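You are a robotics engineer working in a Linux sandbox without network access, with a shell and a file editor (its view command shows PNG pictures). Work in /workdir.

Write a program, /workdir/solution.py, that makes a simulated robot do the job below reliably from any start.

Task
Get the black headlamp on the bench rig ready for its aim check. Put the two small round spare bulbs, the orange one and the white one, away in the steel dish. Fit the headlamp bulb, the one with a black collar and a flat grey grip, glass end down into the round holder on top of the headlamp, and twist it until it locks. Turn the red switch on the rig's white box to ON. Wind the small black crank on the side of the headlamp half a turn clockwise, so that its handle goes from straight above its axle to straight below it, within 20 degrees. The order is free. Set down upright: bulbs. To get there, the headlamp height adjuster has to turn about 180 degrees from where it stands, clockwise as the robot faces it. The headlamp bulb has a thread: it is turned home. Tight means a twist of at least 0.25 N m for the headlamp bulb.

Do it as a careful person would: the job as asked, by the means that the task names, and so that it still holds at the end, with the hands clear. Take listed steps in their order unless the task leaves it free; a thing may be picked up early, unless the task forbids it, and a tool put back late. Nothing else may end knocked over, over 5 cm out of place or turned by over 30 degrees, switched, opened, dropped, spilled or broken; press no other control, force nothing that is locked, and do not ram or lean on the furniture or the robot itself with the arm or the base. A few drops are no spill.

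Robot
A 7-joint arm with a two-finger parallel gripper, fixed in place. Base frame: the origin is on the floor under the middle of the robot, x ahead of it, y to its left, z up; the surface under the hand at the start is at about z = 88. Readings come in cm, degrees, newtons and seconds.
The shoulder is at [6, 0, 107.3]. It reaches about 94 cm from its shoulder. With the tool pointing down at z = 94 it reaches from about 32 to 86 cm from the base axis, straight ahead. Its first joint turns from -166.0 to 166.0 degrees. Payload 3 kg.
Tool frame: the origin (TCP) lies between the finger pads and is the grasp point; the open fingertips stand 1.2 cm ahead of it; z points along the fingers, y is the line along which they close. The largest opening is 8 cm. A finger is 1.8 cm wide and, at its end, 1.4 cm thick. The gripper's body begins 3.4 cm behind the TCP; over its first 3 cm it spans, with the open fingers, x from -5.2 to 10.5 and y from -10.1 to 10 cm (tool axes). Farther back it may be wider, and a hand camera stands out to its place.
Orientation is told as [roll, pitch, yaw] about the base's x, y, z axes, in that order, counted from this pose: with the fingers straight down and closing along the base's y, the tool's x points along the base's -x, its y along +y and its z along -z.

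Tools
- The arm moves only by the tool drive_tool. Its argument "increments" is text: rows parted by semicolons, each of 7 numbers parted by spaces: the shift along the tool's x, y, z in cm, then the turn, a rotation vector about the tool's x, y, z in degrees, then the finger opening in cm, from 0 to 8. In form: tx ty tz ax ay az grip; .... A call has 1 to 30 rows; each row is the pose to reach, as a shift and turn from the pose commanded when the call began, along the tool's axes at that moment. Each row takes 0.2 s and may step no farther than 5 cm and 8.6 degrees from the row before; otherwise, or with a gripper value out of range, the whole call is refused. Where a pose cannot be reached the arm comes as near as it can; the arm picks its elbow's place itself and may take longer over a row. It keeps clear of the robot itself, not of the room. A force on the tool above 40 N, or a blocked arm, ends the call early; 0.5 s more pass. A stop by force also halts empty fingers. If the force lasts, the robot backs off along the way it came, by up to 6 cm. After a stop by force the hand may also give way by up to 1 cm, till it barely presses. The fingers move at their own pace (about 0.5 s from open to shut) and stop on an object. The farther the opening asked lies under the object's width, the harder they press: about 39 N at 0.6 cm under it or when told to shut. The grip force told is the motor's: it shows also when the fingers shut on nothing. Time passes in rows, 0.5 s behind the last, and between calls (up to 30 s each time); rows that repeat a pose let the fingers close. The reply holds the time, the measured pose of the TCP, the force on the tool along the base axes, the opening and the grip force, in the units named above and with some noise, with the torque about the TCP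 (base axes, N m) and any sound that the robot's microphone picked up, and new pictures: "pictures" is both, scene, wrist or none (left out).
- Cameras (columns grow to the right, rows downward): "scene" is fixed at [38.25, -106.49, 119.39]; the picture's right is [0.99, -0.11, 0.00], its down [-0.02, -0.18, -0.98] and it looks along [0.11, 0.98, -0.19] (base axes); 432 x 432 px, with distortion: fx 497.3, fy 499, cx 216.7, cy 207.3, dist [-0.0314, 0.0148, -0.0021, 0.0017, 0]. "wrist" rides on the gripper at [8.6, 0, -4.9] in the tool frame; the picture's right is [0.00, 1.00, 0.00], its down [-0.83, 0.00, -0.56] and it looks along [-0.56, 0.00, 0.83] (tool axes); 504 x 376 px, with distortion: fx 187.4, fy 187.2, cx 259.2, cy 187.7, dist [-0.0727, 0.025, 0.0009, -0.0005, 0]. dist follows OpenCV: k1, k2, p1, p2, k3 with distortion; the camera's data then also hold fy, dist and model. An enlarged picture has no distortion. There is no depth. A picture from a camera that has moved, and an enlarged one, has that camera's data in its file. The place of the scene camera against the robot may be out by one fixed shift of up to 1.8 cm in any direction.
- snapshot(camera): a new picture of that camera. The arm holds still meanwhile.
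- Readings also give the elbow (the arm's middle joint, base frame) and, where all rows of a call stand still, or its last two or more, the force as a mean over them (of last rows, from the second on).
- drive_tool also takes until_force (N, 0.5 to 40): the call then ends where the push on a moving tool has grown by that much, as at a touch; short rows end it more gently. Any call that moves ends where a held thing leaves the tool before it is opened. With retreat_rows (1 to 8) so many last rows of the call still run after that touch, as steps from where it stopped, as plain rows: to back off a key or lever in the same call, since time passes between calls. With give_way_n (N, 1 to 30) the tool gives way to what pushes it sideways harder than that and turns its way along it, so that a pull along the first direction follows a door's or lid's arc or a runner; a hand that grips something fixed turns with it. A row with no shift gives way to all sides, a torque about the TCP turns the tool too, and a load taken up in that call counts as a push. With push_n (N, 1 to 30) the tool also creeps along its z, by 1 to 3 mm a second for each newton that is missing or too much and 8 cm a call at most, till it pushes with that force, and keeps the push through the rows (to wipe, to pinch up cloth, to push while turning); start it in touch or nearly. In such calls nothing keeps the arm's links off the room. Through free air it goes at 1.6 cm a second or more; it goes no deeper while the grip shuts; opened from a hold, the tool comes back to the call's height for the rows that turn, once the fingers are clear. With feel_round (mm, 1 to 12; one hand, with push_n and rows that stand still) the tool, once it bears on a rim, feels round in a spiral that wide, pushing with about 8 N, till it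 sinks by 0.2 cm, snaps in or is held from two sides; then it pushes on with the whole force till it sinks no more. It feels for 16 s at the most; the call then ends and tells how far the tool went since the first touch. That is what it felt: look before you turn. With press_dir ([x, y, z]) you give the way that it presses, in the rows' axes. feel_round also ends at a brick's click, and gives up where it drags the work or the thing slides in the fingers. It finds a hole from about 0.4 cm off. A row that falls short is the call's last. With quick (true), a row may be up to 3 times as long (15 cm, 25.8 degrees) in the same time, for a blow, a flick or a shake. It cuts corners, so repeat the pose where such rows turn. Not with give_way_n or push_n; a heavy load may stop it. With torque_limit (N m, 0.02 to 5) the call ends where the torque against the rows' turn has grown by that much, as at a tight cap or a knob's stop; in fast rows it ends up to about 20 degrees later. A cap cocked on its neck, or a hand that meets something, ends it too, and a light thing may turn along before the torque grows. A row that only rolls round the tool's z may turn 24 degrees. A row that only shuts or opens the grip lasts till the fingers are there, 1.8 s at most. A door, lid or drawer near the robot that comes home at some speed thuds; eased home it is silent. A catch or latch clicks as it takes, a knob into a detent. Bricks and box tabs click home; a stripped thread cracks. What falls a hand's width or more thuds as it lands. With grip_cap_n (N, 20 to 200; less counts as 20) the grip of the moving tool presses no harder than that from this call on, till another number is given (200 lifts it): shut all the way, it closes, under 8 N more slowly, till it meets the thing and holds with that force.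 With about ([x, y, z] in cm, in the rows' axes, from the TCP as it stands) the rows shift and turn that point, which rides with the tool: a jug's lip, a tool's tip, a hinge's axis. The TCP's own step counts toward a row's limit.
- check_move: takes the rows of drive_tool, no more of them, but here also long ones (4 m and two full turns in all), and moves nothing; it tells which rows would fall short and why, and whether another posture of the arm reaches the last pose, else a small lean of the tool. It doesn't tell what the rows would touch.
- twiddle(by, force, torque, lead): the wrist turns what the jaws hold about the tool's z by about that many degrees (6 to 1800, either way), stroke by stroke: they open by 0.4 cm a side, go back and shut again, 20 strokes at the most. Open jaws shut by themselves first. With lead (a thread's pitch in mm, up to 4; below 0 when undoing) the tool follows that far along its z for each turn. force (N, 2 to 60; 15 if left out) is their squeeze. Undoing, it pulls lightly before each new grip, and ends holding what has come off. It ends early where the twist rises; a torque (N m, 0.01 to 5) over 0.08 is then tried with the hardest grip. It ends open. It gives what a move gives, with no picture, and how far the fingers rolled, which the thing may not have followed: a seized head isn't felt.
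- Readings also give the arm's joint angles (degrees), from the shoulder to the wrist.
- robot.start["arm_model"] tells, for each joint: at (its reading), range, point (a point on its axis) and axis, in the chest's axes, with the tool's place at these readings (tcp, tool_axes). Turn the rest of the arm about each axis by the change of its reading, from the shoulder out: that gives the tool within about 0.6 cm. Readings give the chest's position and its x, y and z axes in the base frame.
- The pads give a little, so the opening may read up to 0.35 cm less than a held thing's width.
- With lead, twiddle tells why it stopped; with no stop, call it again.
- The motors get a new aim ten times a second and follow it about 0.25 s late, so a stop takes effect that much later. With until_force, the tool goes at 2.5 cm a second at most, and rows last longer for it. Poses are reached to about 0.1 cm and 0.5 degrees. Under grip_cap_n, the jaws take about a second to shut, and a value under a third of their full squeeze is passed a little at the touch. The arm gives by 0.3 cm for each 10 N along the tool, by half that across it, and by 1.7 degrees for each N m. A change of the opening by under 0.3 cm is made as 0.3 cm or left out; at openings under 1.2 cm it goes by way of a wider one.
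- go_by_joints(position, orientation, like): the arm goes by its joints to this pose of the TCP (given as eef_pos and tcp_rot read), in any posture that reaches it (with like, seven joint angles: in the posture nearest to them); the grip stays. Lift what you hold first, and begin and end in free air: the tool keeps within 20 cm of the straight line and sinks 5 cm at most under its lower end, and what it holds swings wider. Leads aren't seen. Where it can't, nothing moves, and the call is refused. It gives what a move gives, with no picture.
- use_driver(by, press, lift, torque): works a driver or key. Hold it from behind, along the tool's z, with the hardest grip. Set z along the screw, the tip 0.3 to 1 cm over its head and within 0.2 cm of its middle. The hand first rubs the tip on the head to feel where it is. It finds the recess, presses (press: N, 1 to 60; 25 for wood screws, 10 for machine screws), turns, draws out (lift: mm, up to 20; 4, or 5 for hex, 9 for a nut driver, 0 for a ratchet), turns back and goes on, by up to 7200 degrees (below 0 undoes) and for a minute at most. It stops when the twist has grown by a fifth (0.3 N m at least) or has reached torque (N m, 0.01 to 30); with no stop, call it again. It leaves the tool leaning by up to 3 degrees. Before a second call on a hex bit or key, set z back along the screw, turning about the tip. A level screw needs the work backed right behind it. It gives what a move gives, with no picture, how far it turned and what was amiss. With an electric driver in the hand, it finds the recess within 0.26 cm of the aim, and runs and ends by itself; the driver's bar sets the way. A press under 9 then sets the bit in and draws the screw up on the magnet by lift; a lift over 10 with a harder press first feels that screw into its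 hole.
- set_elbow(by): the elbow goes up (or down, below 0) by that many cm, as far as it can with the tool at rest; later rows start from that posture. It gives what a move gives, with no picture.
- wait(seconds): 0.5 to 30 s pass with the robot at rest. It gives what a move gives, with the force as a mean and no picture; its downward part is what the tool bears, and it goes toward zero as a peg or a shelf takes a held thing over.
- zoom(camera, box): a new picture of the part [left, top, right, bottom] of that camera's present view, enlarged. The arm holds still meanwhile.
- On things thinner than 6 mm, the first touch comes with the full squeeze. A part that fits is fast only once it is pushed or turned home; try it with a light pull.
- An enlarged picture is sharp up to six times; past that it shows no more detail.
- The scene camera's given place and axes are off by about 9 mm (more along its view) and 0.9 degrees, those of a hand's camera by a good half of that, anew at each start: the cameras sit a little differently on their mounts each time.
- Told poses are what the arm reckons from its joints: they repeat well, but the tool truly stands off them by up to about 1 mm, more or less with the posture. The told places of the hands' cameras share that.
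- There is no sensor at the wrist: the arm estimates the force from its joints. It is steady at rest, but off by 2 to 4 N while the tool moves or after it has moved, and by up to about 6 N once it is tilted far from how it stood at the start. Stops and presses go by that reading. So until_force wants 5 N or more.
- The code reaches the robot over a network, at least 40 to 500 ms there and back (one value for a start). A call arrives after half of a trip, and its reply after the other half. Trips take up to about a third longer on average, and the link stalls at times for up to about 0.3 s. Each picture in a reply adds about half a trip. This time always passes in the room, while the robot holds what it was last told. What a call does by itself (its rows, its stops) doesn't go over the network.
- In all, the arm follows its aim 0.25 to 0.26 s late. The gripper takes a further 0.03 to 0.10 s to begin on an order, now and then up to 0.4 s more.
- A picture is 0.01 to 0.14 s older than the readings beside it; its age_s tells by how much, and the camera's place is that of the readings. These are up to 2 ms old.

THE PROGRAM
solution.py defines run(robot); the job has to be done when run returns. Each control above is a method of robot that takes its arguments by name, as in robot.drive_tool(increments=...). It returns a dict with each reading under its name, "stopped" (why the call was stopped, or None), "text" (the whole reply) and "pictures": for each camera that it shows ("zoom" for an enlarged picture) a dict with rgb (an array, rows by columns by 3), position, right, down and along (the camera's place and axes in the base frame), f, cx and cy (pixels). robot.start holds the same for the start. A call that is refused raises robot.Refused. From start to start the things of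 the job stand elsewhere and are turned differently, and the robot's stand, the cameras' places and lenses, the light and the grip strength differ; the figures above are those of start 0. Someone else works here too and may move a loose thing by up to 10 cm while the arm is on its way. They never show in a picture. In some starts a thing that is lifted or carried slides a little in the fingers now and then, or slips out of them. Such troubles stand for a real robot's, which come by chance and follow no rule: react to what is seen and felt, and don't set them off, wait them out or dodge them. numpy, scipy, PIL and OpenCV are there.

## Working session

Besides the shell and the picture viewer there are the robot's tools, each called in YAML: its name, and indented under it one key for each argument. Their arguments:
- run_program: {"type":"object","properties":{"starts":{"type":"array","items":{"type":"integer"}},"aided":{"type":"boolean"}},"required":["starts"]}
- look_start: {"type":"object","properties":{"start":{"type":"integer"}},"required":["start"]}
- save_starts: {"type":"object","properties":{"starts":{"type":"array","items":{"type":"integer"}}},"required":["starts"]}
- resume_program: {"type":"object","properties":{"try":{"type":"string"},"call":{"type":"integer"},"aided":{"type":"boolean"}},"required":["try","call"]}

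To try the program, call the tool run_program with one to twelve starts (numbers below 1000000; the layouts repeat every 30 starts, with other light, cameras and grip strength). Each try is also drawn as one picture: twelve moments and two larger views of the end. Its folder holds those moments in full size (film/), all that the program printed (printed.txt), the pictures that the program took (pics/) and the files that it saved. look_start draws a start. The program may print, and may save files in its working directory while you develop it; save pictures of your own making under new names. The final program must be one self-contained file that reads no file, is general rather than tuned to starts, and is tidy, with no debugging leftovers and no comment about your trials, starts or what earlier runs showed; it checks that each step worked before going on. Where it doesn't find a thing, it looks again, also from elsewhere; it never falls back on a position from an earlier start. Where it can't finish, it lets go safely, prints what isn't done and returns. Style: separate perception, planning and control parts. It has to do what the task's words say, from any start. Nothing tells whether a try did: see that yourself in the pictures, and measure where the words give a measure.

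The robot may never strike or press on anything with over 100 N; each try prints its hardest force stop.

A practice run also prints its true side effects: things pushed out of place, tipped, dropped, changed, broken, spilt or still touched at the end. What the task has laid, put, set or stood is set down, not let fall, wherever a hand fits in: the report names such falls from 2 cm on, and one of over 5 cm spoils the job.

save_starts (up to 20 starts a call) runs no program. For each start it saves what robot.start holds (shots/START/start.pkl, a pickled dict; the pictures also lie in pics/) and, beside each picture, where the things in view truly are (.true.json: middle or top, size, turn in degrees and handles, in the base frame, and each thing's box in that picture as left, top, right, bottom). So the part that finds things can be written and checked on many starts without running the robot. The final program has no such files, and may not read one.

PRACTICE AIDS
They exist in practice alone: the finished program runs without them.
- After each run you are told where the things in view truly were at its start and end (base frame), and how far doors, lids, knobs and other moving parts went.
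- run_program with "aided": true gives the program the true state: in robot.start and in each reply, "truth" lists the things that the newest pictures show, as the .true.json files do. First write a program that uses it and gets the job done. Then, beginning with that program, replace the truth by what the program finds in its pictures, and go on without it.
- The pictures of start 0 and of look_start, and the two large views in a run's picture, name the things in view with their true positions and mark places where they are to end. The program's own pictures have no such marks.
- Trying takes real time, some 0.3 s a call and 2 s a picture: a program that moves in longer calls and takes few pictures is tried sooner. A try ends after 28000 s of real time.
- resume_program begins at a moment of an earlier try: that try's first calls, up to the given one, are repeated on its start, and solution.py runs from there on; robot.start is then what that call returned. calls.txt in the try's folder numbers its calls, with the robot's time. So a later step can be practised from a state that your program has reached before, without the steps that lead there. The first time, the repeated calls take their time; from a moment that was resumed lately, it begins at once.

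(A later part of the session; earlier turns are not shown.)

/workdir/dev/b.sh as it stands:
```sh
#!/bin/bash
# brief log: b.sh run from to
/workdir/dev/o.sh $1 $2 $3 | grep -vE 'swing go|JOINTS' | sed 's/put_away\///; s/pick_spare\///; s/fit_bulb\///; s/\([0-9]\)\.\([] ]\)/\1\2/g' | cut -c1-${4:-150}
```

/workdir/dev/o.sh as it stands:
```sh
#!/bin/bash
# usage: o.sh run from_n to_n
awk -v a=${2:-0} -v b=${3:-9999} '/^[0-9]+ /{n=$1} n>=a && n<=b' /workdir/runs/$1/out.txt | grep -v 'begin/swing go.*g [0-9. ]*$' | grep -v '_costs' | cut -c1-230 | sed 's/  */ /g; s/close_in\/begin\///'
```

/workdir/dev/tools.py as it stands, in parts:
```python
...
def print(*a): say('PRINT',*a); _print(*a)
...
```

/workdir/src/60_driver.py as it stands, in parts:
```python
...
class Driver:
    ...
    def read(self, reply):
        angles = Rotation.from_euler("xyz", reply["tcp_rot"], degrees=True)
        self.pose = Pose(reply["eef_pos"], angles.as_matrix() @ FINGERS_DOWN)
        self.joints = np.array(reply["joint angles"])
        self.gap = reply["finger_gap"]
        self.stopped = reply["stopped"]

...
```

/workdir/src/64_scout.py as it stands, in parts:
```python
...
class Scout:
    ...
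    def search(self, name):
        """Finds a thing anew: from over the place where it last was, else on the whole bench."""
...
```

resume_program:
  try: "035_start212"
  call: 45
  aided: true

```text
start 212: the program ran to its end; ended at 281 s after 118 calls; force stops 0; side effects: none; picture: runs/042_start212/film.png
truly, at the start (base frame, cm): indicator bulb middle [35.1, 29.5, 89.2], turned -45.0 degrees; steel parts dish middle [53.6, 14.4, 90.1], turned 167.0 degrees; brake light bulb middle [15.6, 45.7, 89.2], turned 135.0 degrees; headlamp bulb holder middle [61.5, 54.4, 106.4], turned 135.0 degrees; headlamp rig switch middle [74.7, 19.6, 96.0], turned to 0.0 degrees (shut 0.0, open 90.0); headlamp height adjuster middle [50.6, 42.1, 101.3], turned to -0.0 degrees (shut 0.0, open 360.0); headlamp bulb middle [42.4, 28.3, 91.1], turned -45.0 degrees
truly, at the end (base frame, cm): indicator bulb middle [34.9, 29.0, 89.2], turned -44.0 degrees; steel parts dish middle [53.6, 14.4, 90.1], turned 167.0 degrees; brake light bulb middle [15.6, 45.7, 89.2], turned 135.0 degrees; headlamp bulb holder middle [61.5, 54.4, 106.4], turned 135.0 degrees; headlamp rig switch middle [74.7, 19.6, 96.0], turned to 0.0 degrees (shut 0.0, open 90.0); headlamp height adjuster middle [50.6, 42.1, 101.3], turned to -0.0 degrees (shut 0.0, open 360.0); headlamp bulb middle [61.5, 54.4, 108.4], turned 5.0 degrees; headlamp reflector middle [66.2, 45.9, 99.0], turned to -0.0 degrees (shut 0.0, open 360.0); alternator load dial middle [29.8, 57.4, 97.0], turned to 0.0 degrees (shut 0.0, open 120.0); belt tension knob middle [23.1, 64.1, 106.0], turned to -0.0 degrees (shut 0.0, open 90.0); alternator rig switch middle [23.1, 64.1, 97.0], turned to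 0.0 degrees (shut 0.0, open 90.0)
truly, parts that move: headlamp rig switch turns from 0 (shut) to 90 (open) degrees: 0 at the start, 0 to 0 on the way, 0 at the end; headlamp height adjuster turns from 0 (shut) to 360 (open) degrees: -0 at the start, -0 to -0 on the way, -0 at the end; headlamp reflector turns from 0 (shut) to 360 (open) degrees: -0 at the start, -0 to -0 on the way, -0 at the end; battery load tester load 10 s button slides from 0 (shut) to 6 (open) mm: -0 at the start, -0 to -0 on the way, -0 at the end; pulley drawer slides from 0 (shut) to 400 (open) mm: 0 at the start, 0 to 0 on the way, 0 at the end; alternator load dial turns from 0 (shut) to 120 (open) degrees: 0 at the start, 0 to 0 on the way, 0 at the end; belt tension knob turns from 0 (shut) to 90 (open) degrees: -0 at the start, -0 to -0 on the way, -0 at the end; alternator rig switch turns from 0 (shut) to 90 (open) degrees: 0 at the start, 0 to 0 on the way, 0 at the end
The headlamp is ready for its aim check.
tilts {'o': 0, 'w': 0, 'd': 0, 'h': 0}
```

```bash
cd /workdir && dev/b.sh 042_start212 1 400 170 | grep -E "NOTE|PRINT|plan|HELD|RIG|stopped" | head -50; python3 dev/final.py
```

```text
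 RIG err [-0.17 0.4 0 ] 1.10
 RIG err [-0.37 -0.24 0 ] -0.07
 RIG err [-0.12 0.09 0 ] -0.36
 NOTE orange bulb [-36.83 -0.78 89.22] -88 err [ 0.09 -0.16 0 ] 1 tilt 0 q ['o0.63', 'o0.42']
 NOTE white bulb [-38.75 27.09 89.22] 91 err [-0.06 0.05 0 ] 1 tilt 0 q ['w0.67', 'w0.43', 'w0.41']
 NOTE dish [-33.82 -22.82 88 ] -45 err [0.26 0.04 0 ] 13 tilt 0 q ['d0.57']
 NOTE headlamp bulb [-28.76 2.07 89.96] 91 FALLEN err [-0.05 -0.32 -0.04] pitch -3 tilt 90 q ['f0.53', 'h0.45', 'f0.45']
 plan ['close_in', 'begin'] c1.2 cl1.0
 NOTE fallen bulb [-28.65 2.21 89.95] 92 FALLEN err [-0.07 -0.14 -0.05] pitch -3 tilt 90 q ['f0.50']
 plan ['lay_aside', 'begin'] c1.7 cl0.9
55 179s _carry/stand_bulb/free_the_hand/lay_aside/set_down dr [-33.31 4.7 91.97] az45 l42 F [ 1 -1 -0] T [ 0.02 -0.01 0.35] g 3.77 33.2 stopped in row 30: the force on th
 NOTE headlamp bulb None None q []
 NOTE headlamp bulb [-33.13 4.98 88 ] 104 err [ 0.02 -0.24 0 ] -1 tilt 0 q ['h0.62']
 NOTE headlamp bulb [-33.1 5.1 88 ] 108 err [-0.09 -0.18 0 ] 2 tilt 0 q ['h0.51']
 plan ['close_in', 'begin'] c1.4 cl2.0
 NOTE headlamp bulb [-33.03 5.04 88 ] 105 err [-0.01 -0.12 0 ] 0 tilt 0 q ['h0.67']
 plan ['line_up_bulb', 'begin'] c0.0 cl1.6
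 HELD [-0.13 -0.12 -0.11] [-0 0.45 0 ] true-seen [-0.07 0.09 0.14] tilt 1
102 259s _carry/seat_bulb dr [ -0.01 -0.31 110.8 ] az50 l19 F [ 3 -1 2] T [-0.09 0.09 0.03] g 1.18 35.4 stopped in row 22: the force on the tool changed by as much as was
104 263s _carry/seat_bulb dr [ -0.01 -0.31 110.8 ] az50 l19 F [ 7 -1 2] T [-0.08 0.02 0.02] g 1.18 35.1 stopped in row 10: the force on the tool changed by as much as was
PRINT The headlamp is ready for its aim check.
unused: ['run']
unknown: set()
1949 lines; long: []
Nothing is done: drive_tool was refused ('smoke').
```

```bash
cd /workdir && cat src/24_rig.py | sed -n 30,75p && python3 - <<'EOF'
import glob,re,numpy as np
rows=[]
for f in sorted(glob.glob('runs/0[2-4]*/out.txt')):
    L=open(f).read().split('\n')
    rig=[l for l in L if 'RIG err' in l]
    sb=[l for l in L if re.search(r'seat_bulb dr',l)]
    st=[l for l in L if re.search(r'seat_bulb/settle dr',l)]
    tw=[l for l in L if re.search(r'twist_bulb dr',l)]
    if not tw or not rig: continue
    P=lambda l:np.array(re.search(r'\[([^\]]*)\]',l).group(1).split(),float)
    az=re.search(r'az(\S+) l(\d+)',sb[-1]).groups()
    r=P(rig[-1]); print(f[5:-8].ljust(13),'rig',r[:2],'before',P(st[-1])[:2] if st else None,'seat',P(sb[-1])[:2],'tw',P(tw[1])[:2] if len(tw)>1 else '',P(tw[-1])[:2],az)
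    rows.append([*r[:2],*P(sb[-1])[:2],*P(tw[-1])[:2]])
rows=np.array(rows); print(rows.mean(0).round(3),rows.std(0).round(3),len(rows))
EOF
```

```text
    Each red spot is tried as the rig's switch, with the rig facing every way.
    """
    patches = [([np.clip((blur(view.tones[tone], 1.2) - least) / 0.2, -1, 1) for view in views], *shape)
               for tone, least, *shape in rig_paint()]

    def fits(tries):
        turns, rows = from_rotvec(np.outer(tries[:, 2], Z)), []
        for images, points, normals in patches:
            points = np.einsum("mij,nj->mni", turns, points - SWITCH_AXLE * (X + Y))
            points += (tries * (X + Y))[:, None]
            normals = np.einsum("mij,nj->mni", turns, normals)
            total, count = 0, 2
            for view, image in zip(views, images):
                seen = view.shows(points) & (np.sum((view.pose.p - points) * normals, -1) >= 0)
                total, count = total + np.sum(view.sample(image, points) * seen, 1), count + seen.sum(1)
            rows.append(total / count)
        return np.array(rows)

    spots = [view.on_plane(pixel, SWITCH_AXLE[2]) for view in views for pixel in
             cv2.connectedComponentsWithStats(np.uint8(blur(view.tones["red"], 1.0) > 0.7))[3][1:]]
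    guesses = [(*spot[:2], yaw) for spot in spots if np.linalg.norm(spot[:2]) < 120 for yaw in range(0, 360, 6)]
    if not guesses:
        return None, -1.0
    best, _ = climb(lambda tries: fits(tries).sum(0), guesses, (1.2, 1.2, 4.0))
    scores = fits(best[None])
    return upright(best * (X + Y), best[2]) @ Pose(-SWITCH_AXLE * (X + Y)), (scores.mean() + scores.min()) / 2


def measure_rig(rough, label_views, holder_views):
    """The rig's pose from close pictures of the switch's label and the holder, or None."""
    label, on_label = fit(label_views, [LABEL], rough @ Pose(SWITCH_AXLE), (0.5, 0.5, 0, 0, 0, 0))
    holder, on_holder = fit(holder_views, HOLDER, rough @ Pose(HOLDER_TOP * Z), (0.7, 0.7, 0.1, 0, 0, 0),
                            (0.4, 0.15, 0.06))
    misfit = np.linalg.norm((label.p - holder.p)[:2]) - np.linalg.norm(SWITCH_AXLE[:2])
    if min(on_label, on_holder) < 0.4 or abs(misfit) > 0.6:
        return None
    return upright(holder.p * (X + Y), heading(label.p - holder.p) - heading(SWITCH_AXLE))


def axle_angle(views, part, axle, angles):
    """How far a part stands turned about an axle's x, or None if it is at none of the angles."""
    pose, quality = best_fit(fit(views, [part], axle @ Pose(R=turn(X, angle)), (0.08, 0.08, 0.08, 10, 0, 0))
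                             for angle in angles)
    way = axle.inv()(pose(part.corners.mean(0)))
    return np.degrees(np.arctan2(-way[1], way[2])) if quality > 0.3 else None

020_start10   rig [0.03 0.  ] before [-0.01 -0.01] seat [-0.04 -0.01] tw [-0.04  0.01] [-0.01  0.01] ('47', '20')
020_start3    rig [-0.02 -0.01] before [0.07 0.1 ] seat [ 0.   -0.01] tw [-0.02  0.02] [0.01 0.02] ('47', '19')
020_start4    rig [-0.01  0.09] before [0.01 0.04] seat [ 0.02 -0.09] tw [ 0.04 -0.11] [-0.01 -0.11] ('50', '20')
020_start42   rig [0.03 0.12] before [-0.08 -0.05] seat [-0.02 -0.11] tw [-0.02 -0.11] [-0.03 -0.11] ('41', '27')
020_start6    rig [-0.1  -0.01] before [-0.12 -0.16] seat [-0.11 -0.18] tw [-0.21 -0.03] [-0.13  0.15] ('50', '20')
020_start8    rig [ 0.07 -0.07] before [ 0.05 -0.02] seat [0.03 0.05] tw [ 0.05 -0.04] [ 0.08 -0.15] ('50', '20')
021_start14   rig [0.03 0.1 ] before [0.1 0.1] seat [0.14 0.05] tw [ 0.21 -0.05] [ 0.08 -0.15] ('44', '28')
021_start16   rig [ 0.07 -0.02] before [ 0.   -0.05] seat [-0.07 -0.02] tw [-0.08 -0.01] [-0.04 -0.05] ('50', '35')
021_start18   rig [0.02 0.04] before [0.04 0.05] seat [0.02 0.01] tw [ 0.04 -0.01] [ 0.05 -0.08] ('53', '50')
021_start20   rig [0.06 0.1 ] before [-0.05 -0.01] seat [-0.03 -0.04] tw [-0.02 -0.07] [ 0.01 -0.11] ('44', '35')
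021_start22   rig [0.02 0.11] before [-0.03  0.01] seat [-0.03 -0.09] tw [-0.03 -0.1 ] [-0.01 -0.12] ('53', '35')
024_start19   rig [ 0.03 -0.1 ] before [0.08 0.03] seat [-0.2  -0.12] tw [-0.25  0.02] [-0.18  0.17] ('50', '20')
024_start20   rig [0.06 0.09] before [-0.11 -0.08] seat [-0.15 -0.15] tw [-0.16 -0.06] [-0.11  0.02] ('44', '35')
024_start23   rig [0.08 0.04] before [-0.03 -0.05] seat [-0.09 -0.07] tw [-0.1  -0.05] [-0.05 -0.07] ('50', '20')
024_start24   rig [0.02 0.05] before [0.04 0.04] seat [0.06 0.  ] tw [ 0.08 -0.05] [ 0.03 -0.1 ] ('44', '28')
024_start27   rig [0.04 0.08] before [0.05 0.11] seat [0.06 0.09] tw [ 0.17 -0.03] [ 0.18 -0.21] ('59', '44')
024_start29   rig [-0.06  0.17] before [0.01 0.02] seat [ 0.04 -0.13] tw [ 0.03 -0.12] [ 0.01 -0.08] ('50', '20')
025_start60   rig [0.1 0.2] before [-0.04 -0.  ] seat [-0.05 -0.09] tw [-0.05 -0.09] [-0.07 -0.12] ('47', '20')
025_start62   rig [-0.02 -0.06] before [-0.01  0.06] seat [0.03 0.06] tw [0.04 0.05] [0.05 0.03] ('50', '20')
025_start71   rig [-0.07  0.03] before [-0.02 -0.02] seat [-0.04 -0.07] tw [-0.09  0.02] [-0.02  0.12] ('50', '20')
025_start73   rig [-0.07  0.06] before [0.11 0.07] seat [-0.01 -0.15] tw [-0.05 -0.07] [-0.06  0.07] ('50', '19')
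025_start75   rig [-0.03  0.14] before [0.05 0.03] seat [ 0.01 -0.15] tw [-0.   -0.13] [-0.04 -0.07] ('50', '19')
025_start77   rig [-0.04 -0.09] before [-0.04  0.07] seat [ 0.04 -0.04] tw [ 0.02 -0.05] [ 0.03 -0.08] ('53', '27')
025_start81   rig [-0.04  0.07] before [ 0.01 -0.01] seat [ 0.05 -0.06] tw [ 0.04 -0.06] [ 0.02 -0.04] ('50', '20')
025_start86   rig [0.03 0.03] before [ 0.01 -0.02] seat [-0.03 -0.05] tw [-0.02 -0.06] [ 0.02 -0.12] ('50', '20')
025_start88   rig [-0.04  0.08] before [0.09 0.07] seat [ 0.05 -0.07] tw [ 0.06 -0.07] [ 0.1  -0.11] ('59', '35')
032_start120  rig [0.1  0.07] before [-0.1   0.02] seat [-0.1  -0.04] tw [-0.1  -0.04] [-0.04 -0.11] ('47', '20')
032_start121  rig [-0.12  0.06] before [-0.06  0.07] seat [ 0.04 -0.11] tw [-0.01 -0.05] [-0.02  0.04] ('50', '20')
032_start125  rig [0.07 0.01] before [-0.02  0.03] seat [-0.04  0.02] tw [-0.02 -0.01] [ 0.02 -0.05] ('71', '48')
032_start127  rig [-0.07  0.02] before [-0.07 -0.12] seat [-0.05 -0.14] tw [-0.11 -0.05] [-0.11  0.15] ('43', '37')
032_start137  rig [0.09 0.22] before [0.01 0.03] seat [ 0.03 -0.04] tw [ 0.07 -0.1 ] [-0.02 -0.14] ('53', '35')
032_start145  rig [0.07 0.01] before [-0.05 -0.07] seat [-0.12 -0.08] tw [-0.16 -0.01] [-0.09  0.  ] ('47', '20')
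032_start62   rig [ 0.   -0.06] before [-0.01 -0.  ] seat [-0.06 -0.  ] tw [-0.08  0.05] [-0.01  0.04] ('50', '19')
032_start69   rig [-0.03 -0.08] before [ 0.   -0.07] seat [-0.02 -0.01] tw [-0.05  0.02] [0.02 0.02] ('47', '20')
032_start73   rig [-0.02  0.06] before [0.01 0.04] seat [ 0.03 -0.06] tw [ 0.02 -0.05] [ 0.01 -0.03] ('50', '20')
032_start81   rig [-0.02  0.05] before [0.06 0.12] seat [ 0.07 -0.01] tw [ 0.08 -0.04] [ 0.1 -0.1] ('50', '19')
042_start212  rig [-0.12  0.09] before [-0.1  -0.07] seat [-0.01 -0.31] tw [-0.05 -0.2 ] [-0.09 -0.09] ('50', '19')
[ 0.004  0.046 -0.015 -0.06  -0.009 -0.042] [0.06  0.076 0.067 0.077 0.07  0.092] 37
```

```bash
cd /workdir && python3 dev/final.py && cp solution.py dev/good_043.py && tail -15 solution.py
```

```text
unused: ['run']
unknown: set()
1949 lines; long: []
Nothing is done: drive_tool was refused ('smoke').
        if strokes and abs(180 - self.scout.crank_angle()) > 8:
            raise Failed("the crank's handle is not straight below its axle")


def run(robot):
    driver, arm = Driver(robot), Kinematics(robot.start)
    try:
        room = Room(find_bearings(driver), arm.shoulder)
        scout = Scout(Pilot(driver, Planner(arm, room)))
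        scout.set_up()
    except Failed as trouble:
        print(f"Nothing is done: {trouble}.")
        return
    undone = Job(scout).carry_out()
    print("Not done: " + "; ".join(undone) + "." if undone else "The headlamp is ready for its aim check.")
```

run_program:
  starts: [220,221,222,223,224,225,226,227,228,229]

```text
start 220: the program ran to its end; ended at 300 s after 194 calls; force stops 0; side effects: none; picture: runs/043_start220/film.png
truly, at the start (base frame, cm): indicator bulb middle [44.0, 13.6, 89.2], turned -9.0 degrees; steel parts dish middle [55.8, 2.8, 90.1], turned 30.0 degrees; brake light bulb middle [50.8, 30.2, 89.2], turned -43.0 degrees; headlamp bulb holder middle [65.1, 50.9, 106.4], turned 135.0 degrees; headlamp rig switch middle [78.3, 16.0, 96.0], turned to 0.0 degrees (shut 0.0, open 90.0); headlamp height adjuster middle [54.2, 38.6, 101.3], turned to -0.0 degrees (shut 0.0, open 360.0); headlamp bulb middle [46.0, 24.7, 91.1], turned -45.0 degrees
truly, at the end (base frame, cm): indicator bulb middle [54.2, 5.6, 90.6], turned -61.0 degrees; steel parts dish middle [55.8, 2.8, 90.1], turned 30.0 degrees; brake light bulb middle [57.3, 0.1, 90.6], turned 118.0 degrees; headlamp bulb holder middle [65.1, 50.9, 106.4], turned 135.0 degrees; headlamp rig switch middle [78.3, 16.1, 96.0], turned to 90.0 degrees (shut 0.0, open 90.0); headlamp height adjuster middle [54.1, 38.6, 96.7], turned to 180.8 degrees (shut 0.0, open 360.0); headlamp bulb middle [65.1, 50.9, 108.4], turned -178.0 degrees; headlamp reflector middle [69.8, 42.3, 99.0], turned to 0.2 degrees (shut 0.0, open 360.0)
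truly, parts that move: headlamp rig switch turns from 0 (shut) to 90 (open) degrees: 0 at the start, 0 to 90 on the way, 90 at the end; headlamp height adjuster turns from 0 (shut) to 360 (open) degrees: -0 at the start, -0.9 to 180.8 on the way, 180.8 at the end; headlamp reflector turns from 0 (shut) to 360 (open) degrees: -0 at the start, -0 to 0.2 on the way, 0.2 at the end; alternator load dial turns from 0 (shut) to 120 (open) degrees: 0 at the start, 0 to 0 on the way, 0 at the end; pulley drawer slides from 0 (shut) to 400 (open) mm: 0 at the start, 0 to 0 on the way, 0 at the end; belt tension knob turns from 0 (shut) to 90 (open) degrees: -0 at the start, -0 to -0 on the way, -0 at the end; alternator rig switch turns from 0 (shut) to 90 (open) degrees: 0 at the start, 0 to 0 on the way, 0 at the end; rig alternator pulley turns from 0 (shut) to 360 (open) degrees: 0 at the start, 0 to 0 on the way, 0 at the end
Trying to put the orange bulb away: the fingers missed the orange bulb.
The headlamp is ready for its aim check.

start 221: the program ran to its end; ended at 303 s after 201 calls; force stops 0; side effects: none; picture: runs/043_start221/film.png
truly, at the start (base frame, cm): indicator bulb middle [49.1, 14.7, 89.2], turned -162.0 degrees; steel parts dish middle [68.7, 5.4, 90.1], turned -6.0 degrees; brake light bulb middle [34.8, 44.1, 89.2], turned -47.0 degrees; headlamp bulb holder middle [61.5, 47.4, 106.4], turned 135.0 degrees; headlamp rig switch middle [74.7, 12.5, 96.0], turned to 0.0 degrees (shut 0.0, open 90.0); headlamp height adjuster middle [50.6, 35.1, 101.3], turned to -0.0 degrees (shut 0.0, open 360.0); alternator load dial middle [29.8, 50.3, 97.0], turned to 0.0 degrees (shut 0.0, open 120.0); headlamp bulb middle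 [42.4, 21.2, 91.1], turned -45.0 degrees; belt tension knob middle [23.1, 57.1, 106.0], turned to -0.0 degrees (shut 0.0, open 90.0); alternator rig switch middle [23.1, 57.1, 97.0], turned to 0.0 degrees (shut 0.0, open 90.0); headlamp reflector middle [66.2, 38.8, 99.0], turned to -0.0 degrees (shut 0.0, open 360.0)
truly, at the end (base frame, cm): indicator bulb middle [66.0, 4.0, 90.6], turned 29.0 degrees; steel parts dish middle [68.7, 5.4, 90.1], turned -6.0 degrees; brake light bulb middle [71.3, 7.1, 90.6], turned -151.0 degrees; headlamp bulb holder middle [61.5, 47.4, 106.4], turned 135.0 degrees; headlamp rig switch middle [74.7, 12.5, 96.0], turned to 90.0 degrees (shut 0.0, open 90.0); headlamp height adjuster middle [50.6, 35.1, 96.7], turned to 180.4 degrees (shut 0.0, open 360.0); headlamp bulb middle [61.5, 47.4, 108.4], turned -175.0 degrees; headlamp reflector middle [66.2, 38.8, 99.0], turned to 0.2 degrees (shut 0.0, open 360.0)
truly, parts that move: headlamp rig switch turns from 0 (shut) to 90 (open) degrees: 0 at the start, 0 to 90 on the way, 90 at the end; headlamp height adjuster turns from 0 (shut) to 360 (open) degrees: -0 at the start, -0.1 to 180.4 on the way, 180.4 at the end; alternator load dial turns from 0 (shut) to 120 (open) degrees: 0 at the start, 0 to 0 on the way, 0 at the end; belt tension knob turns from 0 (shut) to 90 (open) degrees: -0 at the start, -0 to -0 on the way, -0 at the end; alternator rig switch turns from 0 (shut) to 90 (open) degrees: 0 at the start, 0 to 0 on the way, 0 at the end; headlamp reflector turns from 0 (shut) to 360 (open) degrees: -0 at the start, -0 to 0.2 on the way, 0.2 at the end; battery load tester load 10 s button slides from 0 (shut) to 6 (open) mm: -0 at the start, -0 to -0 on the way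, -0 at the end; pulley drawer slides from 0 (shut) to 400 (open) mm: 0 at the start, 0 to 0 on the way, 0 at the end
Trying to put the orange bulb away: the fingers missed the orange bulb.
The headlamp is ready for its aim check.

start 222: the program ran to its end; ended at 277 s after 188 calls; force stops 0; side effects: none; picture: runs/043_start222/film.png
truly, at the start (base frame, cm): indicator bulb middle [11.8, -50.7, 89.2], turned -6.0 degrees; steel parts dish middle [3.6, -66.1, 90.1], turned -153.0 degrees; brake light bulb middle [43.8, -14.3, 89.2], turned -30.0 degrees; headlamp bulb holder middle [47.4, -68.6, 106.4], turned 45.0 degrees; headlamp rig switch middle [12.5, -81.8, 96.0], turned to 0.0 degrees (shut 0.0, open 90.0); headlamp height adjuster middle [35.1, -57.7, 101.3], turned to -0.0 degrees (shut 0.0, open 360.0); belt tension knob middle [57.0, -30.2, 106.0], turned to -0.0 degrees (shut 0.0, open 90.0); alternator load dial middle [50.3, -36.9, 97.0], turned to 0.0 degrees (shut 0.0, open 120.0); alternator rig switch middle [57.0, -30.2, 97.0], turned to 0.0 degrees (shut 0.0, open 90.0); headlamp bulb middle [21.2, -49.5, 91.1], turned -135.0 degrees
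truly, at the end (base frame, cm): indicator bulb middle [2.3, -68.7, 90.6], turned 59.0 degrees; steel parts dish middle [3.6, -66.1, 90.1], turned -153.0 degrees; brake light bulb middle [5.4, -63.3, 90.6], turned -121.0 degrees; headlamp bulb holder middle [47.4, -68.6, 106.4], turned 45.0 degrees; headlamp rig switch middle [12.5, -81.8, 96.0], turned to 90.0 degrees (shut 0.0, open 90.0); headlamp height adjuster middle [35.1, -57.7, 96.7], turned to 181.8 degrees (shut 0.0, open 360.0); headlamp bulb middle [47.4, -68.6, 108.4], turned 86.0 degrees; headlamp reflector middle [38.8, -73.3, 99.0], turned to 0.2 degrees (shut 0.0, open 360.0)
truly, parts that move: headlamp rig switch turns from 0 (shut) to 90 (open) degrees: 0 at the start, 0 to 90 on the way, 90 at the end; headlamp height adjuster turns from 0 (shut) to 360 (open) degrees: -0 at the start, -1.4 to 181.8 on the way, 181.8 at the end; belt tension knob turns from 0 (shut) to 90 (open) degrees: -0 at the start, -0 to -0 on the way, -0 at the end; alternator load dial turns from 0 (shut) to 120 (open) degrees: 0 at the start, 0 to 0 on the way, 0 at the end; alternator rig switch turns from 0 (shut) to 90 (open) degrees: 0 at the start, 0 to 0 on the way, 0 at the end; headlamp reflector turns from 0 (shut) to 360 (open) degrees: -0 at the start, -0 to 0.2 on the way, 0.2 at the end; battery load tester load 10 s button slides from 0 (shut) to 6 (open) mm: -0 at the start, -0 to -0 on the way, -0 at the end; pulley drawer slides from 0 (shut) to 400 (open) mm: 0 at the start, 0 to 0 on the way, 0 at the end
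The headlamp is ready for its aim check.

start 223: the program ran to its end; ended at 270 s after 178 calls; force stops 0; side effects: none; picture: runs/043_start223/film.png
truly, at the start (base frame, cm): indicator bulb middle [53.2, 17.0, 89.2], turned -96.0 degrees; steel parts dish middle [61.7, 6.1, 90.1], turned 156.0 degrees; brake light bulb middle [32.0, 21.4, 89.2], turned -86.0 degrees; headlamp bulb holder middle [65.1, 43.8, 106.4], turned 135.0 degrees; headlamp rig switch middle [78.3, 9.0, 96.0], turned to 0.0 degrees (shut 0.0, open 90.0); headlamp height adjuster middle [54.2, 31.5, 101.3], turned to -0.0 degrees (shut 0.0, open 360.0); headlamp bulb middle [46.0, 17.7, 91.1], turned -45.0 degrees
truly, at the end (base frame, cm): indicator bulb middle [64.3, 7.6, 90.6], turned -151.0 degrees; steel parts dish middle [61.7, 6.1, 90.1], turned 156.0 degrees; brake light bulb middle [58.9, 4.4, 90.6], turned 29.0 degrees; headlamp bulb holder middle [65.1, 43.8, 106.4], turned 135.0 degrees; headlamp rig switch middle [78.3, 9.0, 96.0], turned to 90.0 degrees (shut 0.0, open 90.0); headlamp height adjuster middle [54.1, 31.5, 96.7], turned to 180.5 degrees (shut 0.0, open 360.0); headlamp bulb middle [65.1, 43.8, 108.4], turned -176.0 degrees; headlamp reflector middle [69.8, 35.3, 99.0], turned to 0.2 degrees (shut 0.0, open 360.0)
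truly, parts that move: headlamp rig switch turns from 0 (shut) to 90 (open) degrees: 0 at the start, 0 to 90 on the way, 90 at the end; headlamp height adjuster turns from 0 (shut) to 360 (open) degrees: -0 at the start, -0 to 180.5 on the way, 180.5 at the end; belt tension knob turns from 0 (shut) to 90 (open) degrees: -0 at the start, -0 to -0 on the way, -0 at the end; alternator load dial turns from 0 (shut) to 120 (open) degrees: 0 at the start, 0 to 0 on the way, 0 at the end; headlamp reflector turns from 0 (shut) to 360 (open) degrees: -0 at the start, -0 to 0.2 on the way, 0.2 at the end; battery load tester load 10 s button slides from 0 (shut) to 6 (open) mm: -0 at the start, -0 to -0 on the way, -0 at the end; pulley drawer slides from 0 (shut) to 400 (open) mm: 0 at the start, 0 to 0 on the way, 0 at the end; alternator rig switch turns from 0 (shut) to 90 (open) degrees: 0 at the start, 0 to 0 on the way, 0 at the end
The headlamp is ready for its aim check.

start 224: the program ran to its end; ended at 316 s after 199 calls; force stops 0; side effects: none; picture: runs/043_start224/film.png
truly, at the start (base frame, cm): indicator bulb middle [26.6, 33.9, 89.2], turned -38.0 degrees; steel parts dish middle [71.4, -2.8, 90.1], turned 117.0 degrees; brake light bulb middle [15.4, 36.2, 89.2], turned -155.0 degrees; headlamp bulb holder middle [72.1, 43.8, 106.4], turned 135.0 degrees; headlamp rig switch middle [85.4, 9.0, 96.0], turned to 0.0 degrees (shut 0.0, open 90.0); headlamp height adjuster middle [61.2, 31.5, 101.3], turned to -0.0 degrees (shut 0.0, open 360.0)
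truly, at the end (base frame, cm): indicator bulb middle [74.1, -4.1, 90.6], turned 149.0 degrees; steel parts dish middle [71.4, -2.8, 90.1], turned 117.0 degrees; brake light bulb middle [68.6, -1.1, 90.6], turned -31.0 degrees; headlamp bulb holder middle [72.1, 43.8, 106.4], turned 135.0 degrees; headlamp rig switch middle [85.3, 9.0, 96.0], turned to 90.0 degrees (shut 0.0, open 90.0); headlamp height adjuster middle [61.2, 31.5, 96.7], turned to 180.2 degrees (shut 0.0, open 360.0); headlamp bulb middle [72.1, 43.8, 108.4], turned 178.0 degrees; headlamp reflector middle [76.8, 35.3, 99.0], turned to 0.2 degrees (shut 0.0, open 360.0)
truly, parts that move: headlamp rig switch turns from 0 (shut) to 90 (open) degrees: 0 at the start, 0 to 90 on the way, 90 at the end; headlamp height adjuster turns from 0 (shut) to 360 (open) degrees: -0 at the start, -0 to 180.2 on the way, 180.2 at the end; headlamp reflector turns from 0 (shut) to 360 (open) degrees: -0 at the start, -0 to 0.2 on the way, 0.2 at the end; battery load tester load 10 s button slides from 0 (shut) to 6 (open) mm: -0 at the start, -0 to -0 on the way, -0 at the end; alternator load dial turns from 0 (shut) to 120 (open) degrees: 0 at the start, 0 to 0 on the way, 0 at the end; belt tension knob turns from 0 (shut) to 90 (open) degrees: -0 at the start, -0 to -0 on the way, -0 at the end; alternator rig switch turns from 0 (shut) to 90 (open) degrees: 0 at the start, 0 to 0 on the way, 0 at the end; rig alternator pulley turns from 0 (shut) to 360 (open) degrees: 0 at the start, 0 to 0 on the way, 0 at the end
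The headlamp is ready for its aim check.

start 225: the program ran to its end; ended at 310 s after 191 calls; force stops 0; side effects: none; picture: runs/043_start225/film.png
truly, at the start (base frame, cm): indicator bulb middle [27.4, 45.2, 89.2], turned 101.0 degrees; steel parts dish middle [46.3, 49.1, 90.1], turned 93.0 degrees; brake light bulb middle [15.2, 32.3, 89.2], turned -162.0 degrees; headlamp bulb holder middle [15.0, 77.0, 106.4], turned -180.0 degrees; headlamp rig switch middle [49.0, 61.7, 96.0], turned to 0.0 degrees (shut 0.0, open 90.0); headlamp height adjuster middle [16.0, 60.6, 101.3], turned to -0.0 degrees (shut 0.0, open 360.0); belt tension knob middle [-19.0, 56.7, 106.0], turned to -0.0 degrees (shut 0.0, open 90.0); alternator load dial middle [-9.5, 56.7, 97.0], turned to 0.0 degrees (shut 0.0, open 120.0); alternator rig switch middle [-19.0, 56.7, 97.0], turned to 0.0 degrees (shut 0.0, open 90.0); headlamp bulb middle [20.0, 45.0, 91.1], turned 0.0 degrees
truly, at the end (base frame, cm): indicator bulb middle [43.0, 49.2, 90.6], turned -1.0 degrees; steel parts dish middle [46.3, 49.1, 90.1], turned 94.0 degrees; brake light bulb middle [49.0, 47.6, 90.6], turned 150.0 degrees; headlamp bulb holder middle [15.0, 77.0, 106.4], turned -180.0 degrees; headlamp rig switch middle [49.0, 61.7, 96.0], turned to 90.0 degrees (shut 0.0, open 90.0); headlamp height adjuster middle [16.0, 60.6, 96.7], turned to 179.7 degrees (shut 0.0, open 360.0); headlamp bulb middle [15.0, 77.0, 108.4], turned -131.0 degrees; headlamp reflector middle [24.4, 74.3, 99.0], turned to 0.2 degrees (shut 0.0, open 360.0)
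truly, parts that move: headlamp rig switch turns from 0 (shut) to 90 (open) degrees: 0 at the start, 0 to 90 on the way, 90 at the end; headlamp height adjuster turns from 0 (shut) to 360 (open) degrees: -0 at the start, -0 to 179.7 on the way, 179.7 at the end; belt tension knob turns from 0 (shut) to 90 (open) degrees: -0 at the start, -0 to -0 on the way, -0 at the end; alternator load dial turns from 0 (shut) to 120 (open) degrees: 0 at the start, 0 to 0 on the way, 0 at the end; alternator rig switch turns from 0 (shut) to 90 (open) degrees: 0 at the start, 0 to 0 on the way, 0 at the end; headlamp reflector turns from 0 (shut) to 360 (open) degrees: -0 at the start, -0 to 0.2 on the way, 0.2 at the end; battery load tester load 10 s button slides from 0 (shut) to 6 (open) mm: -0 at the start, -0 to -0 on the way, -0 at the end; pulley drawer slides from 0 (shut) to 400 (open) mm: 0 at the start, 0 to 0 on the way, 0 at the end
The headlamp is ready for its aim check.

start 226: the program ran to its end; ended at 323 s after 212 calls; force stops 0; side effects: none; picture: runs/043_start226/film.png
truly, at the start (base frame, cm): indicator bulb middle [31.5, 33.5, 89.2], turned -74.0 degrees; steel parts dish middle [59.8, 7.3, 90.1], turned -11.0 degrees; brake light bulb middle [29.8, 54.2, 89.2], turned -20.0 degrees; headlamp bulb holder middle [65.1, 58.0, 106.4], turned 135.0 degrees; headlamp rig switch middle [78.3, 23.1, 96.0], turned to 0.0 degrees (shut 0.0, open 90.0); headlamp height adjuster middle [54.2, 45.7, 101.3], turned to -0.0 degrees (shut 0.0, open 360.0); headlamp bulb middle [46.0, 31.8, 91.1], turned -45.0 degrees; headlamp reflector middle [69.8, 49.4, 99.0], turned to -0.0 degrees (shut 0.0, open 360.0); alternator load dial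 middle [33.4, 60.9, 97.0], turned to 0.0 degrees (shut 0.0, open 120.0)
truly, at the end (base frame, cm): indicator bulb middle [62.4, 5.8, 90.6], turned 149.0 degrees; steel parts dish middle [59.8, 7.3, 90.1], turned -11.0 degrees; brake light bulb middle [58.7, 9.2, 90.6], turned 79.0 degrees; headlamp bulb holder middle [65.1, 58.0, 106.4], turned 135.0 degrees; headlamp rig switch middle [78.3, 23.1, 96.0], turned to 90.0 degrees (shut 0.0, open 90.0); headlamp height adjuster middle [54.1, 45.7, 96.7], turned to 181.7 degrees (shut 0.0, open 360.0); headlamp bulb middle [65.1, 58.0, 108.4], turned -176.0 degrees; headlamp reflector middle [69.8, 49.4, 99.0], turned to 0.2 degrees (shut 0.0, open 360.0)
truly, parts that move: headlamp rig switch turns from 0 (shut) to 90 (open) degrees: 0 at the start, 0 to 90 on the way, 90 at the end; headlamp height adjuster turns from 0 (shut) to 360 (open) degrees: -0 at the start, -0.3 to 181.7 on the way, 181.7 at the end; headlamp reflector turns from 0 (shut) to 360 (open) degrees: -0 at the start, -0 to 0.2 on the way, 0.2 at the end; alternator load dial turns from 0 (shut) to 120 (open) degrees: 0 at the start, 0 to 0 on the way, 0 at the end; battery load tester load 10 s button slides from 0 (shut) to 6 (open) mm: -0 at the start, -0 to -0 on the way, -0 at the end; pulley drawer slides from 0 (shut) to 400 (open) mm: 0 at the start, 0 to 0 on the way, 0 at the end; belt tension knob turns from 0 (shut) to 90 (open) degrees: -0 at the start, -0 to -0 on the way, -0 at the end; alternator rig switch turns from 0 (shut) to 90 (open) degrees: 0 at the start, 0 to 0 on the way, 0 at the end
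Trying to put the orange bulb away: the fingers missed the orange bulb.
The headlamp is ready for its aim check.

start 227: the program ran to its end; ended at 360 s after 195 calls; force stops 0; side effects: none; picture: runs/043_start227/film.png
truly, at the start (base frame, cm): indicator bulb middle [49.1, 20.9, 89.2], turned -66.0 degrees; steel parts dish middle [61.2, -21.3, 90.1], turned 163.0 degrees; brake light bulb middle [70.5, 18.9, 89.2], turned -48.0 degrees; headlamp bulb holder middle [87.0, 5.0, 106.4], turned 90.0 degrees; headlamp rig switch middle [71.7, -29.0, 96.0], turned to 0.0 degrees (shut 0.0, open 90.0); headlamp height adjuster middle [70.6, 4.0, 101.3], turned to -0.0 degrees (shut 0.0, open 360.0); belt tension knob middle [66.7, 39.0, 106.0], turned to -0.0 degrees (shut 0.0, open 90.0); alternator rig switch middle [66.7, 39.0, 97.0], turned to 0.0 degrees (shut 0.0, open 90.0); alternator load dial middle [66.7, 29.5, 97.0], turned to 0.0 degrees (shut 0.0, open 120.0)
truly, at the end (base frame, cm): indicator bulb middle [64.3, -21.0, 90.6], turned 178.0 degrees; steel parts dish middle [61.2, -21.3, 90.1], turned 163.0 degrees; brake light bulb middle [59.0, -22.2, 90.6], turned -108.0 degrees; headlamp bulb holder middle [87.0, 5.0, 106.4], turned 90.0 degrees; headlamp rig switch middle [71.7, -29.0, 96.0], turned to 90.0 degrees (shut 0.0, open 90.0); headlamp height adjuster middle [70.6, 4.0, 96.7], turned to 179.9 degrees (shut 0.0, open 360.0); headlamp bulb middle [87.0, 5.0, 108.4], turned 143.0 degrees; headlamp reflector middle [84.3, -4.4, 99.0], turned to 0.2 degrees (shut 0.0, open 360.0)
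truly, parts that move: headlamp rig switch turns from 0 (shut) to 90 (open) degrees: 0 at the start, 0 to 90 on the way, 90 at the end; headlamp height adjuster turns from 0 (shut) to 360 (open) degrees: -0 at the start, -0 to 179.9 on the way, 179.9 at the end; belt tension knob turns from 0 (shut) to 90 (open) degrees: -0 at the start, -0 to -0 on the way, -0 at the end; alternator rig switch turns from 0 (shut) to 90 (open) degrees: 0 at the start, 0 to 0 on the way, 0 at the end; alternator load dial turns from 0 (shut) to 120 (open) degrees: 0 at the start, 0 to 0 on the way, 0 at the end; headlamp reflector turns from 0 (shut) to 360 (open) degrees: -0 at the start, -0 to 0.2 on the way, 0.2 at the end; battery load tester load 10 s button slides from 0 (shut) to 6 (open) mm: -0 at the start, -0 to -0 on the way, -0 at the end; pulley drawer slides from 0 (shut) to 400 (open) mm: 0 at the start, 0 to 0 on the way, 0 at the end
The headlamp is ready for its aim check.

start 228: the program ran to its end; ended at 306 s after 192 calls; force stops 0; side effects: none; picture: runs/043_start228/film.png
truly, at the start (base frame, cm): indicator bulb middle [47.3, 20.2, 89.2], turned -55.0 degrees; steel parts dish middle [74.3, -0.9, 90.1], turned 114.0 degrees; brake light bulb middle [42.1, 39.1, 89.2], turned 140.0 degrees; headlamp bulb holder middle [72.1, 50.9, 106.4], turned 135.0 degrees; headlamp rig switch middle [85.4, 16.0, 96.0], turned to 0.0 degrees (shut 0.0, open 90.0); headlamp height adjuster middle [61.2, 38.6, 101.3], turned to -0.0 degrees (shut 0.0, open 360.0); belt tension knob middle [33.7, 60.6, 106.0], turned to -0.0 degrees (shut 0.0, open 90.0); alternator load dial middle [40.5, 53.9, 97.0], turned to 0.0 degrees (shut 0.0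, open 120.0); alternator rig switch middle [33.7, 60.6, 97.0], turned to 0.0 degrees (shut 0.0, open 90.0)
truly, at the end (base frame, cm): indicator bulb middle [71.5, 0.5, 90.6], turned -30.0 degrees; steel parts dish middle [74.3, -0.9, 90.1], turned 114.0 degrees; brake light bulb middle [77.2, -2.5, 90.6], turned 149.0 degrees; headlamp bulb holder middle [72.1, 50.9, 106.4], turned 135.0 degrees; headlamp rig switch middle [85.3, 16.1, 96.0], turned to 90.0 degrees (shut 0.0, open 90.0); headlamp height adjuster middle [61.2, 38.6, 96.7], turned to 180.3 degrees (shut 0.0, open 360.0); headlamp bulb middle [72.1, 50.9, 108.4], turned -172.0 degrees; headlamp reflector middle [76.8, 42.3, 99.0], turned to 0.2 degrees (shut 0.0, open 360.0)
truly, parts that move: headlamp rig switch turns from 0 (shut) to 90 (open) degrees: 0 at the start, 0 to 90 on the way, 90 at the end; headlamp height adjuster turns from 0 (shut) to 360 (open) degrees: -0 at the start, -0.1 to 180.3 on the way, 180.3 at the end; belt tension knob turns from 0 (shut) to 90 (open) degrees: -0 at the start, -0 to -0 on the way, -0 at the end; alternator load dial turns from 0 (shut) to 120 (open) degrees: 0 at the start, 0 to 0 on the way, 0 at the end; alternator rig switch turns from 0 (shut) to 90 (open) degrees: 0 at the start, 0 to 0 on the way, 0 at the end; headlamp reflector turns from 0 (shut) to 360 (open) degrees: -0 at the start, -0 to 0.2 on the way, 0.2 at the end; battery load tester load 10 s button slides from 0 (shut) to 6 (open) mm: -0 at the start, -0 to -0 on the way, -0 at the end; rig alternator pulley turns from 0 (shut) to 360 (open) degrees: 0 at the start, 0 to 0 on the way, 0 at the end
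The headlamp is ready for its aim check.

start 229: the program ran to its end; ended at 767 s after 413 calls; force stops 0; side effects: none; picture: runs/043_start229/film.png
truly, at the start (base frame, cm): indicator bulb middle [13.1, 35.6, 89.2], turned -59.0 degrees; steel parts dish middle [58.4, 4.0, 90.1], turned -179.0 degrees; brake light bulb middle [12.7, 52.5, 89.2], turned 86.0 degrees; headlamp bulb holder middle [61.5, 47.4, 106.4], turned 135.0 degrees; headlamp rig switch middle [74.7, 12.5, 96.0], turned to 0.0 degrees (shut 0.0, open 90.0); headlamp height adjuster middle [50.6, 35.1, 101.3], turned to -0.0 degrees (shut 0.0, open 360.0); headlamp bulb middle [42.4, 21.2, 91.1], turned -45.0 degrees
truly, at the end (base frame, cm): indicator bulb middle [61.0, 5.5, 90.6], turned -151.0 degrees; steel parts dish middle [58.4, 4.0, 90.1], turned -179.0 degrees; brake light bulb middle [55.6, 2.6, 90.6], turned 29.0 degrees; headlamp bulb holder middle [61.5, 47.4, 106.4], turned 135.0 degrees; headlamp rig switch middle [74.7, 12.5, 96.0], turned to 90.0 degrees (shut 0.0, open 90.0); headlamp height adjuster middle [50.6, 35.1, 96.7], turned to 180.2 degrees (shut 0.0, open 360.0); headlamp bulb middle [61.5, 47.4, 108.4], turned 5.0 degrees; headlamp reflector middle [66.2, 38.8, 99.0], turned to 0.2 degrees (shut 0.0, open 360.0)
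truly, parts that move: headlamp rig switch turns from 0 (shut) to 90 (open) degrees: 0 at the start, 0 to 90 on the way, 90 at the end; headlamp height adjuster turns from 0 (shut) to 360 (open) degrees: -0 at the start, -0.1 to 180.2 on the way, 180.2 at the end; belt tension knob turns from 0 (shut) to 90 (open) degrees: -0 at the start, -0 to -0 on the way, -0 at the end; alternator load dial turns from 0 (shut) to 120 (open) degrees: 0 at the start, 0 to 0 on the way, 0 at the end; alternator rig switch turns from 0 (shut) to 90 (open) degrees: 0 at the start, 0 to 0 on the way, 0 at the end; headlamp reflector turns from 0 (shut) to 360 (open) degrees: -0 at the start, -0 to 0.2 on the way, 0.2 at the end; battery load tester load 10 s button slides from 0 (shut) to 6 (open) mm: -0 at the start, -0 to -0 on the way, -0 at the end; pulley drawer slides from 0 (shut) to 400 (open) mm: 0 at the start, 0 to 0 on the way, 0 at the end
Trying to fit the headlamp bulb: the headlamp bulb slipped out of the fingers.
Trying to fit the headlamp bulb: the fallen bulb slipped out of the fingers.
Trying to fit the headlamp bulb: the headlamp bulb was not found.
The headlamp is ready for its aim check.
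```

```bash
cd /workdir && cp solution.py dev/good_043.py; ls runs/043_start220/pics | grep png | tr '\n' ' '; echo; awk '$1>=60 && $1<=100' runs/043_start220/calls.txt | tr '\n' ';'; echo; ls runs/043_start229/pics | grep png | tr '\n' ' '; cat dev/mont.py
```

```text
000_scene.png 000_wrist.png 002_wrist.png 004_wrist.png 007_wrist.png 009_wrist.png 013_wrist.png 015_wrist.png 019_wrist.png 022_wrist.png 026_wrist.png 028_wrist.png 031_wrist.png 034_zoom.png 037_zoom.png 042_zoom.png 046_zoom.png 057_zoom.png 090_zoom.png 098_zoom.png 099_wrist.png 100_zoom.png 101_zoom.png 104_zoom.png 112_zoom.png 120_zoom.png 121_wrist.png 122_zoom.png 124_zoom.png 128_zoom.png 139_zoom.png 140_wrist.png 147_zoom.png 148_wrist.png 149_zoom.png 150_zoom.png 153_zoom.png 168_zoom.png 173_zoom.png 212_zoom.png 215_zoom.png 216_wrist.png 217_zoom.png 218_zoom.png 220_zoom.png 221_wrist.png 222_zoom.png 223_zoom.png 
60 103.3 s drive_tool;61 104.3 s drive_tool;62 105.3 s drive_tool;63 106.3 s drive_tool;64 107.3 s drive_tool;65 108.2 s drive_tool;66 110.3 s drive_tool;67 111.6 s drive_tool;68 113.8 s go_by_joints;69 115.1 s go_by_joints;70 116.5 s go_by_joints;71 117.8 s go_by_joints;72 119.2 s go_by_joints;73 120.3 s drive_tool;74 120.4 s zoom;75 121.5 s drive_tool;76 125.5 s drive_tool;77 127.5 s drive_tool;78 128.7 s drive_tool;79 131.1 s drive_tool;80 132.8 s go_by_joints;81 132.9 s zoom;82 133.1 s snapshot;83 133.5 s zoom;84 133.9 s zoom;85 135.4 s go_by_joints;86 135.5 s zoom;87 136.6 s drive_tool;88 140.8 s drive_tool;89 142.8 s drive_tool;90 144.8 s drive_tool;91 147.0 s go_by_joints;92 148.0 s go_by_joints;93 148.1 s zoom;94 152.2 s drive_tool;95 153.1 s drive_tool;96 154.3 s drive_tool;97 155.7 s drive_tool;98 157.8 s go_by_joints;99 159.8 s go_by_joints;100 159.9 s zoom;
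000_scene.png 000_wrist.png 002_wrist.png 004_wrist.png 007_wrist.png 010_wrist.png 012_wrist.png 016_wrist.png 018_wrist.png 022_wrist.png 026_wrist.png 029_wrist.png 033_wrist.png 037_wrist.png 041_zoom.png 045_zoom.png 050_zoom.png 054_zoom.png 064_wrist.png 065_zoom.png 068_wrist.png 072_wrist.png 074_wrist.png 078_wrist.png 081_wrist.png 085_wrist.png 087_wrist.png 091_wrist.png 095_zoom.png 100_zoom.png 118_wrist.png 120_zoom.png 121_zoom.png 124_zoom.png 125_wrist.png 126_zoom.png 128_zoom.png 129_zoom.png 138_wrist.png 139_zoom.png 142_wrist.png 146_wrist.png 148_wrist.png 151_wrist.png 155_wrist.png 158_wrist.png 160_wrist.png 163_wrist.png 167_zoom.png 168_wrist.png 170_zoom.png 171_wrist.png 172_zoom.png 177_zoom.png 178_wrist.png 179_zoom.png 182_wrist.png 185_wrist.png 191_wrist.png 194_wrist.png 196_wrist.png 200_wrist.png 205_zoom.png 206_wrist.png 207_zoom.png 209_zoom.png 210_zoom.png 212_zoom.png 213_wrist.png 214_zoom.png 215_zoom.png 216_zoom.png 217_wrist.png 218_zoom.png 222_zoom.png 233_zoom.png 234_wrist.png 235_zoom.png 241_zoom.png 242_wrist.png 243_zoom.png 244_zoom.png 245_zoom.png 253_zoom.png 264_zoom.png 265_wrist.png 266_zoom.png 273_zoom.png 274_wrist.png 275_zoom.png 276_zoom.png 279_zoom.png 292_zoom.png 296_zoom.png 330_zoom.png 332_wrist.png 333_zoom.png 334_zoom.png 337_wrist.png 340_wrist.png 342_wrist.png 345_wrist.png 348_wrist.png 351_wrist.png 355_wrist.png 358_wrist.png 360_zoom.png 361_wrist.png 362_zoom.png 363_zoom.png 369_zoom.png 386_wrist.png 387_zoom.png 388_zoom.png 390_wrist.png 393_wrist.png 395_wrist.png 398_wrist.png 401_wrist.png 404_wrist.png 407_wrist.png 410_wrist.png 413_zoom.png 416_zoom.png 426_zoom.png 451_zoom.png 452_wrist.png 453_zoom.png 454_zoom.png 456_zoom.png 457_wrist.png 458_zoom.png 459_zoom.png import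 cv2, numpy as np, sys
def mont(ims, cols, out, scale=1.0):
    ims=[cv2.resize(i,None,fx=scale,fy=scale,interpolation=cv2.INTER_CUBIC if scale>1 else cv2.INTER_AREA) if scale!=1 else i for i in ims]
    h=max(i.shape[0] for i in ims); w=max(i.shape[1] for i in ims)
    rows=(len(ims)+cols-1)//cols
    M=np.zeros((rows*h,cols*w,3),np.uint8)
    for k,i in enumerate(ims):
        M[(k//cols)*h:(k//cols)*h+i.shape[0],(k%cols)*w:(k%cols)*w+i.shape[1]]=i
    cv2.imwrite(out,M)
if __name__=='__main__':
    out=sys.argv[1]; cols=int(sys.argv[2]); sc=float(sys.argv[3])
    ims=[]
    for f in sys.argv[4:]:
        im=cv2.imread(f); 
        cv2.putText(im,'/'.join(f.split('/')[-3:])[-34:].replace('/pics',''),(3,12),0,0.4,(0,255,255),1)
        ims.append(im)
    mont(ims,cols,out,sc)
```

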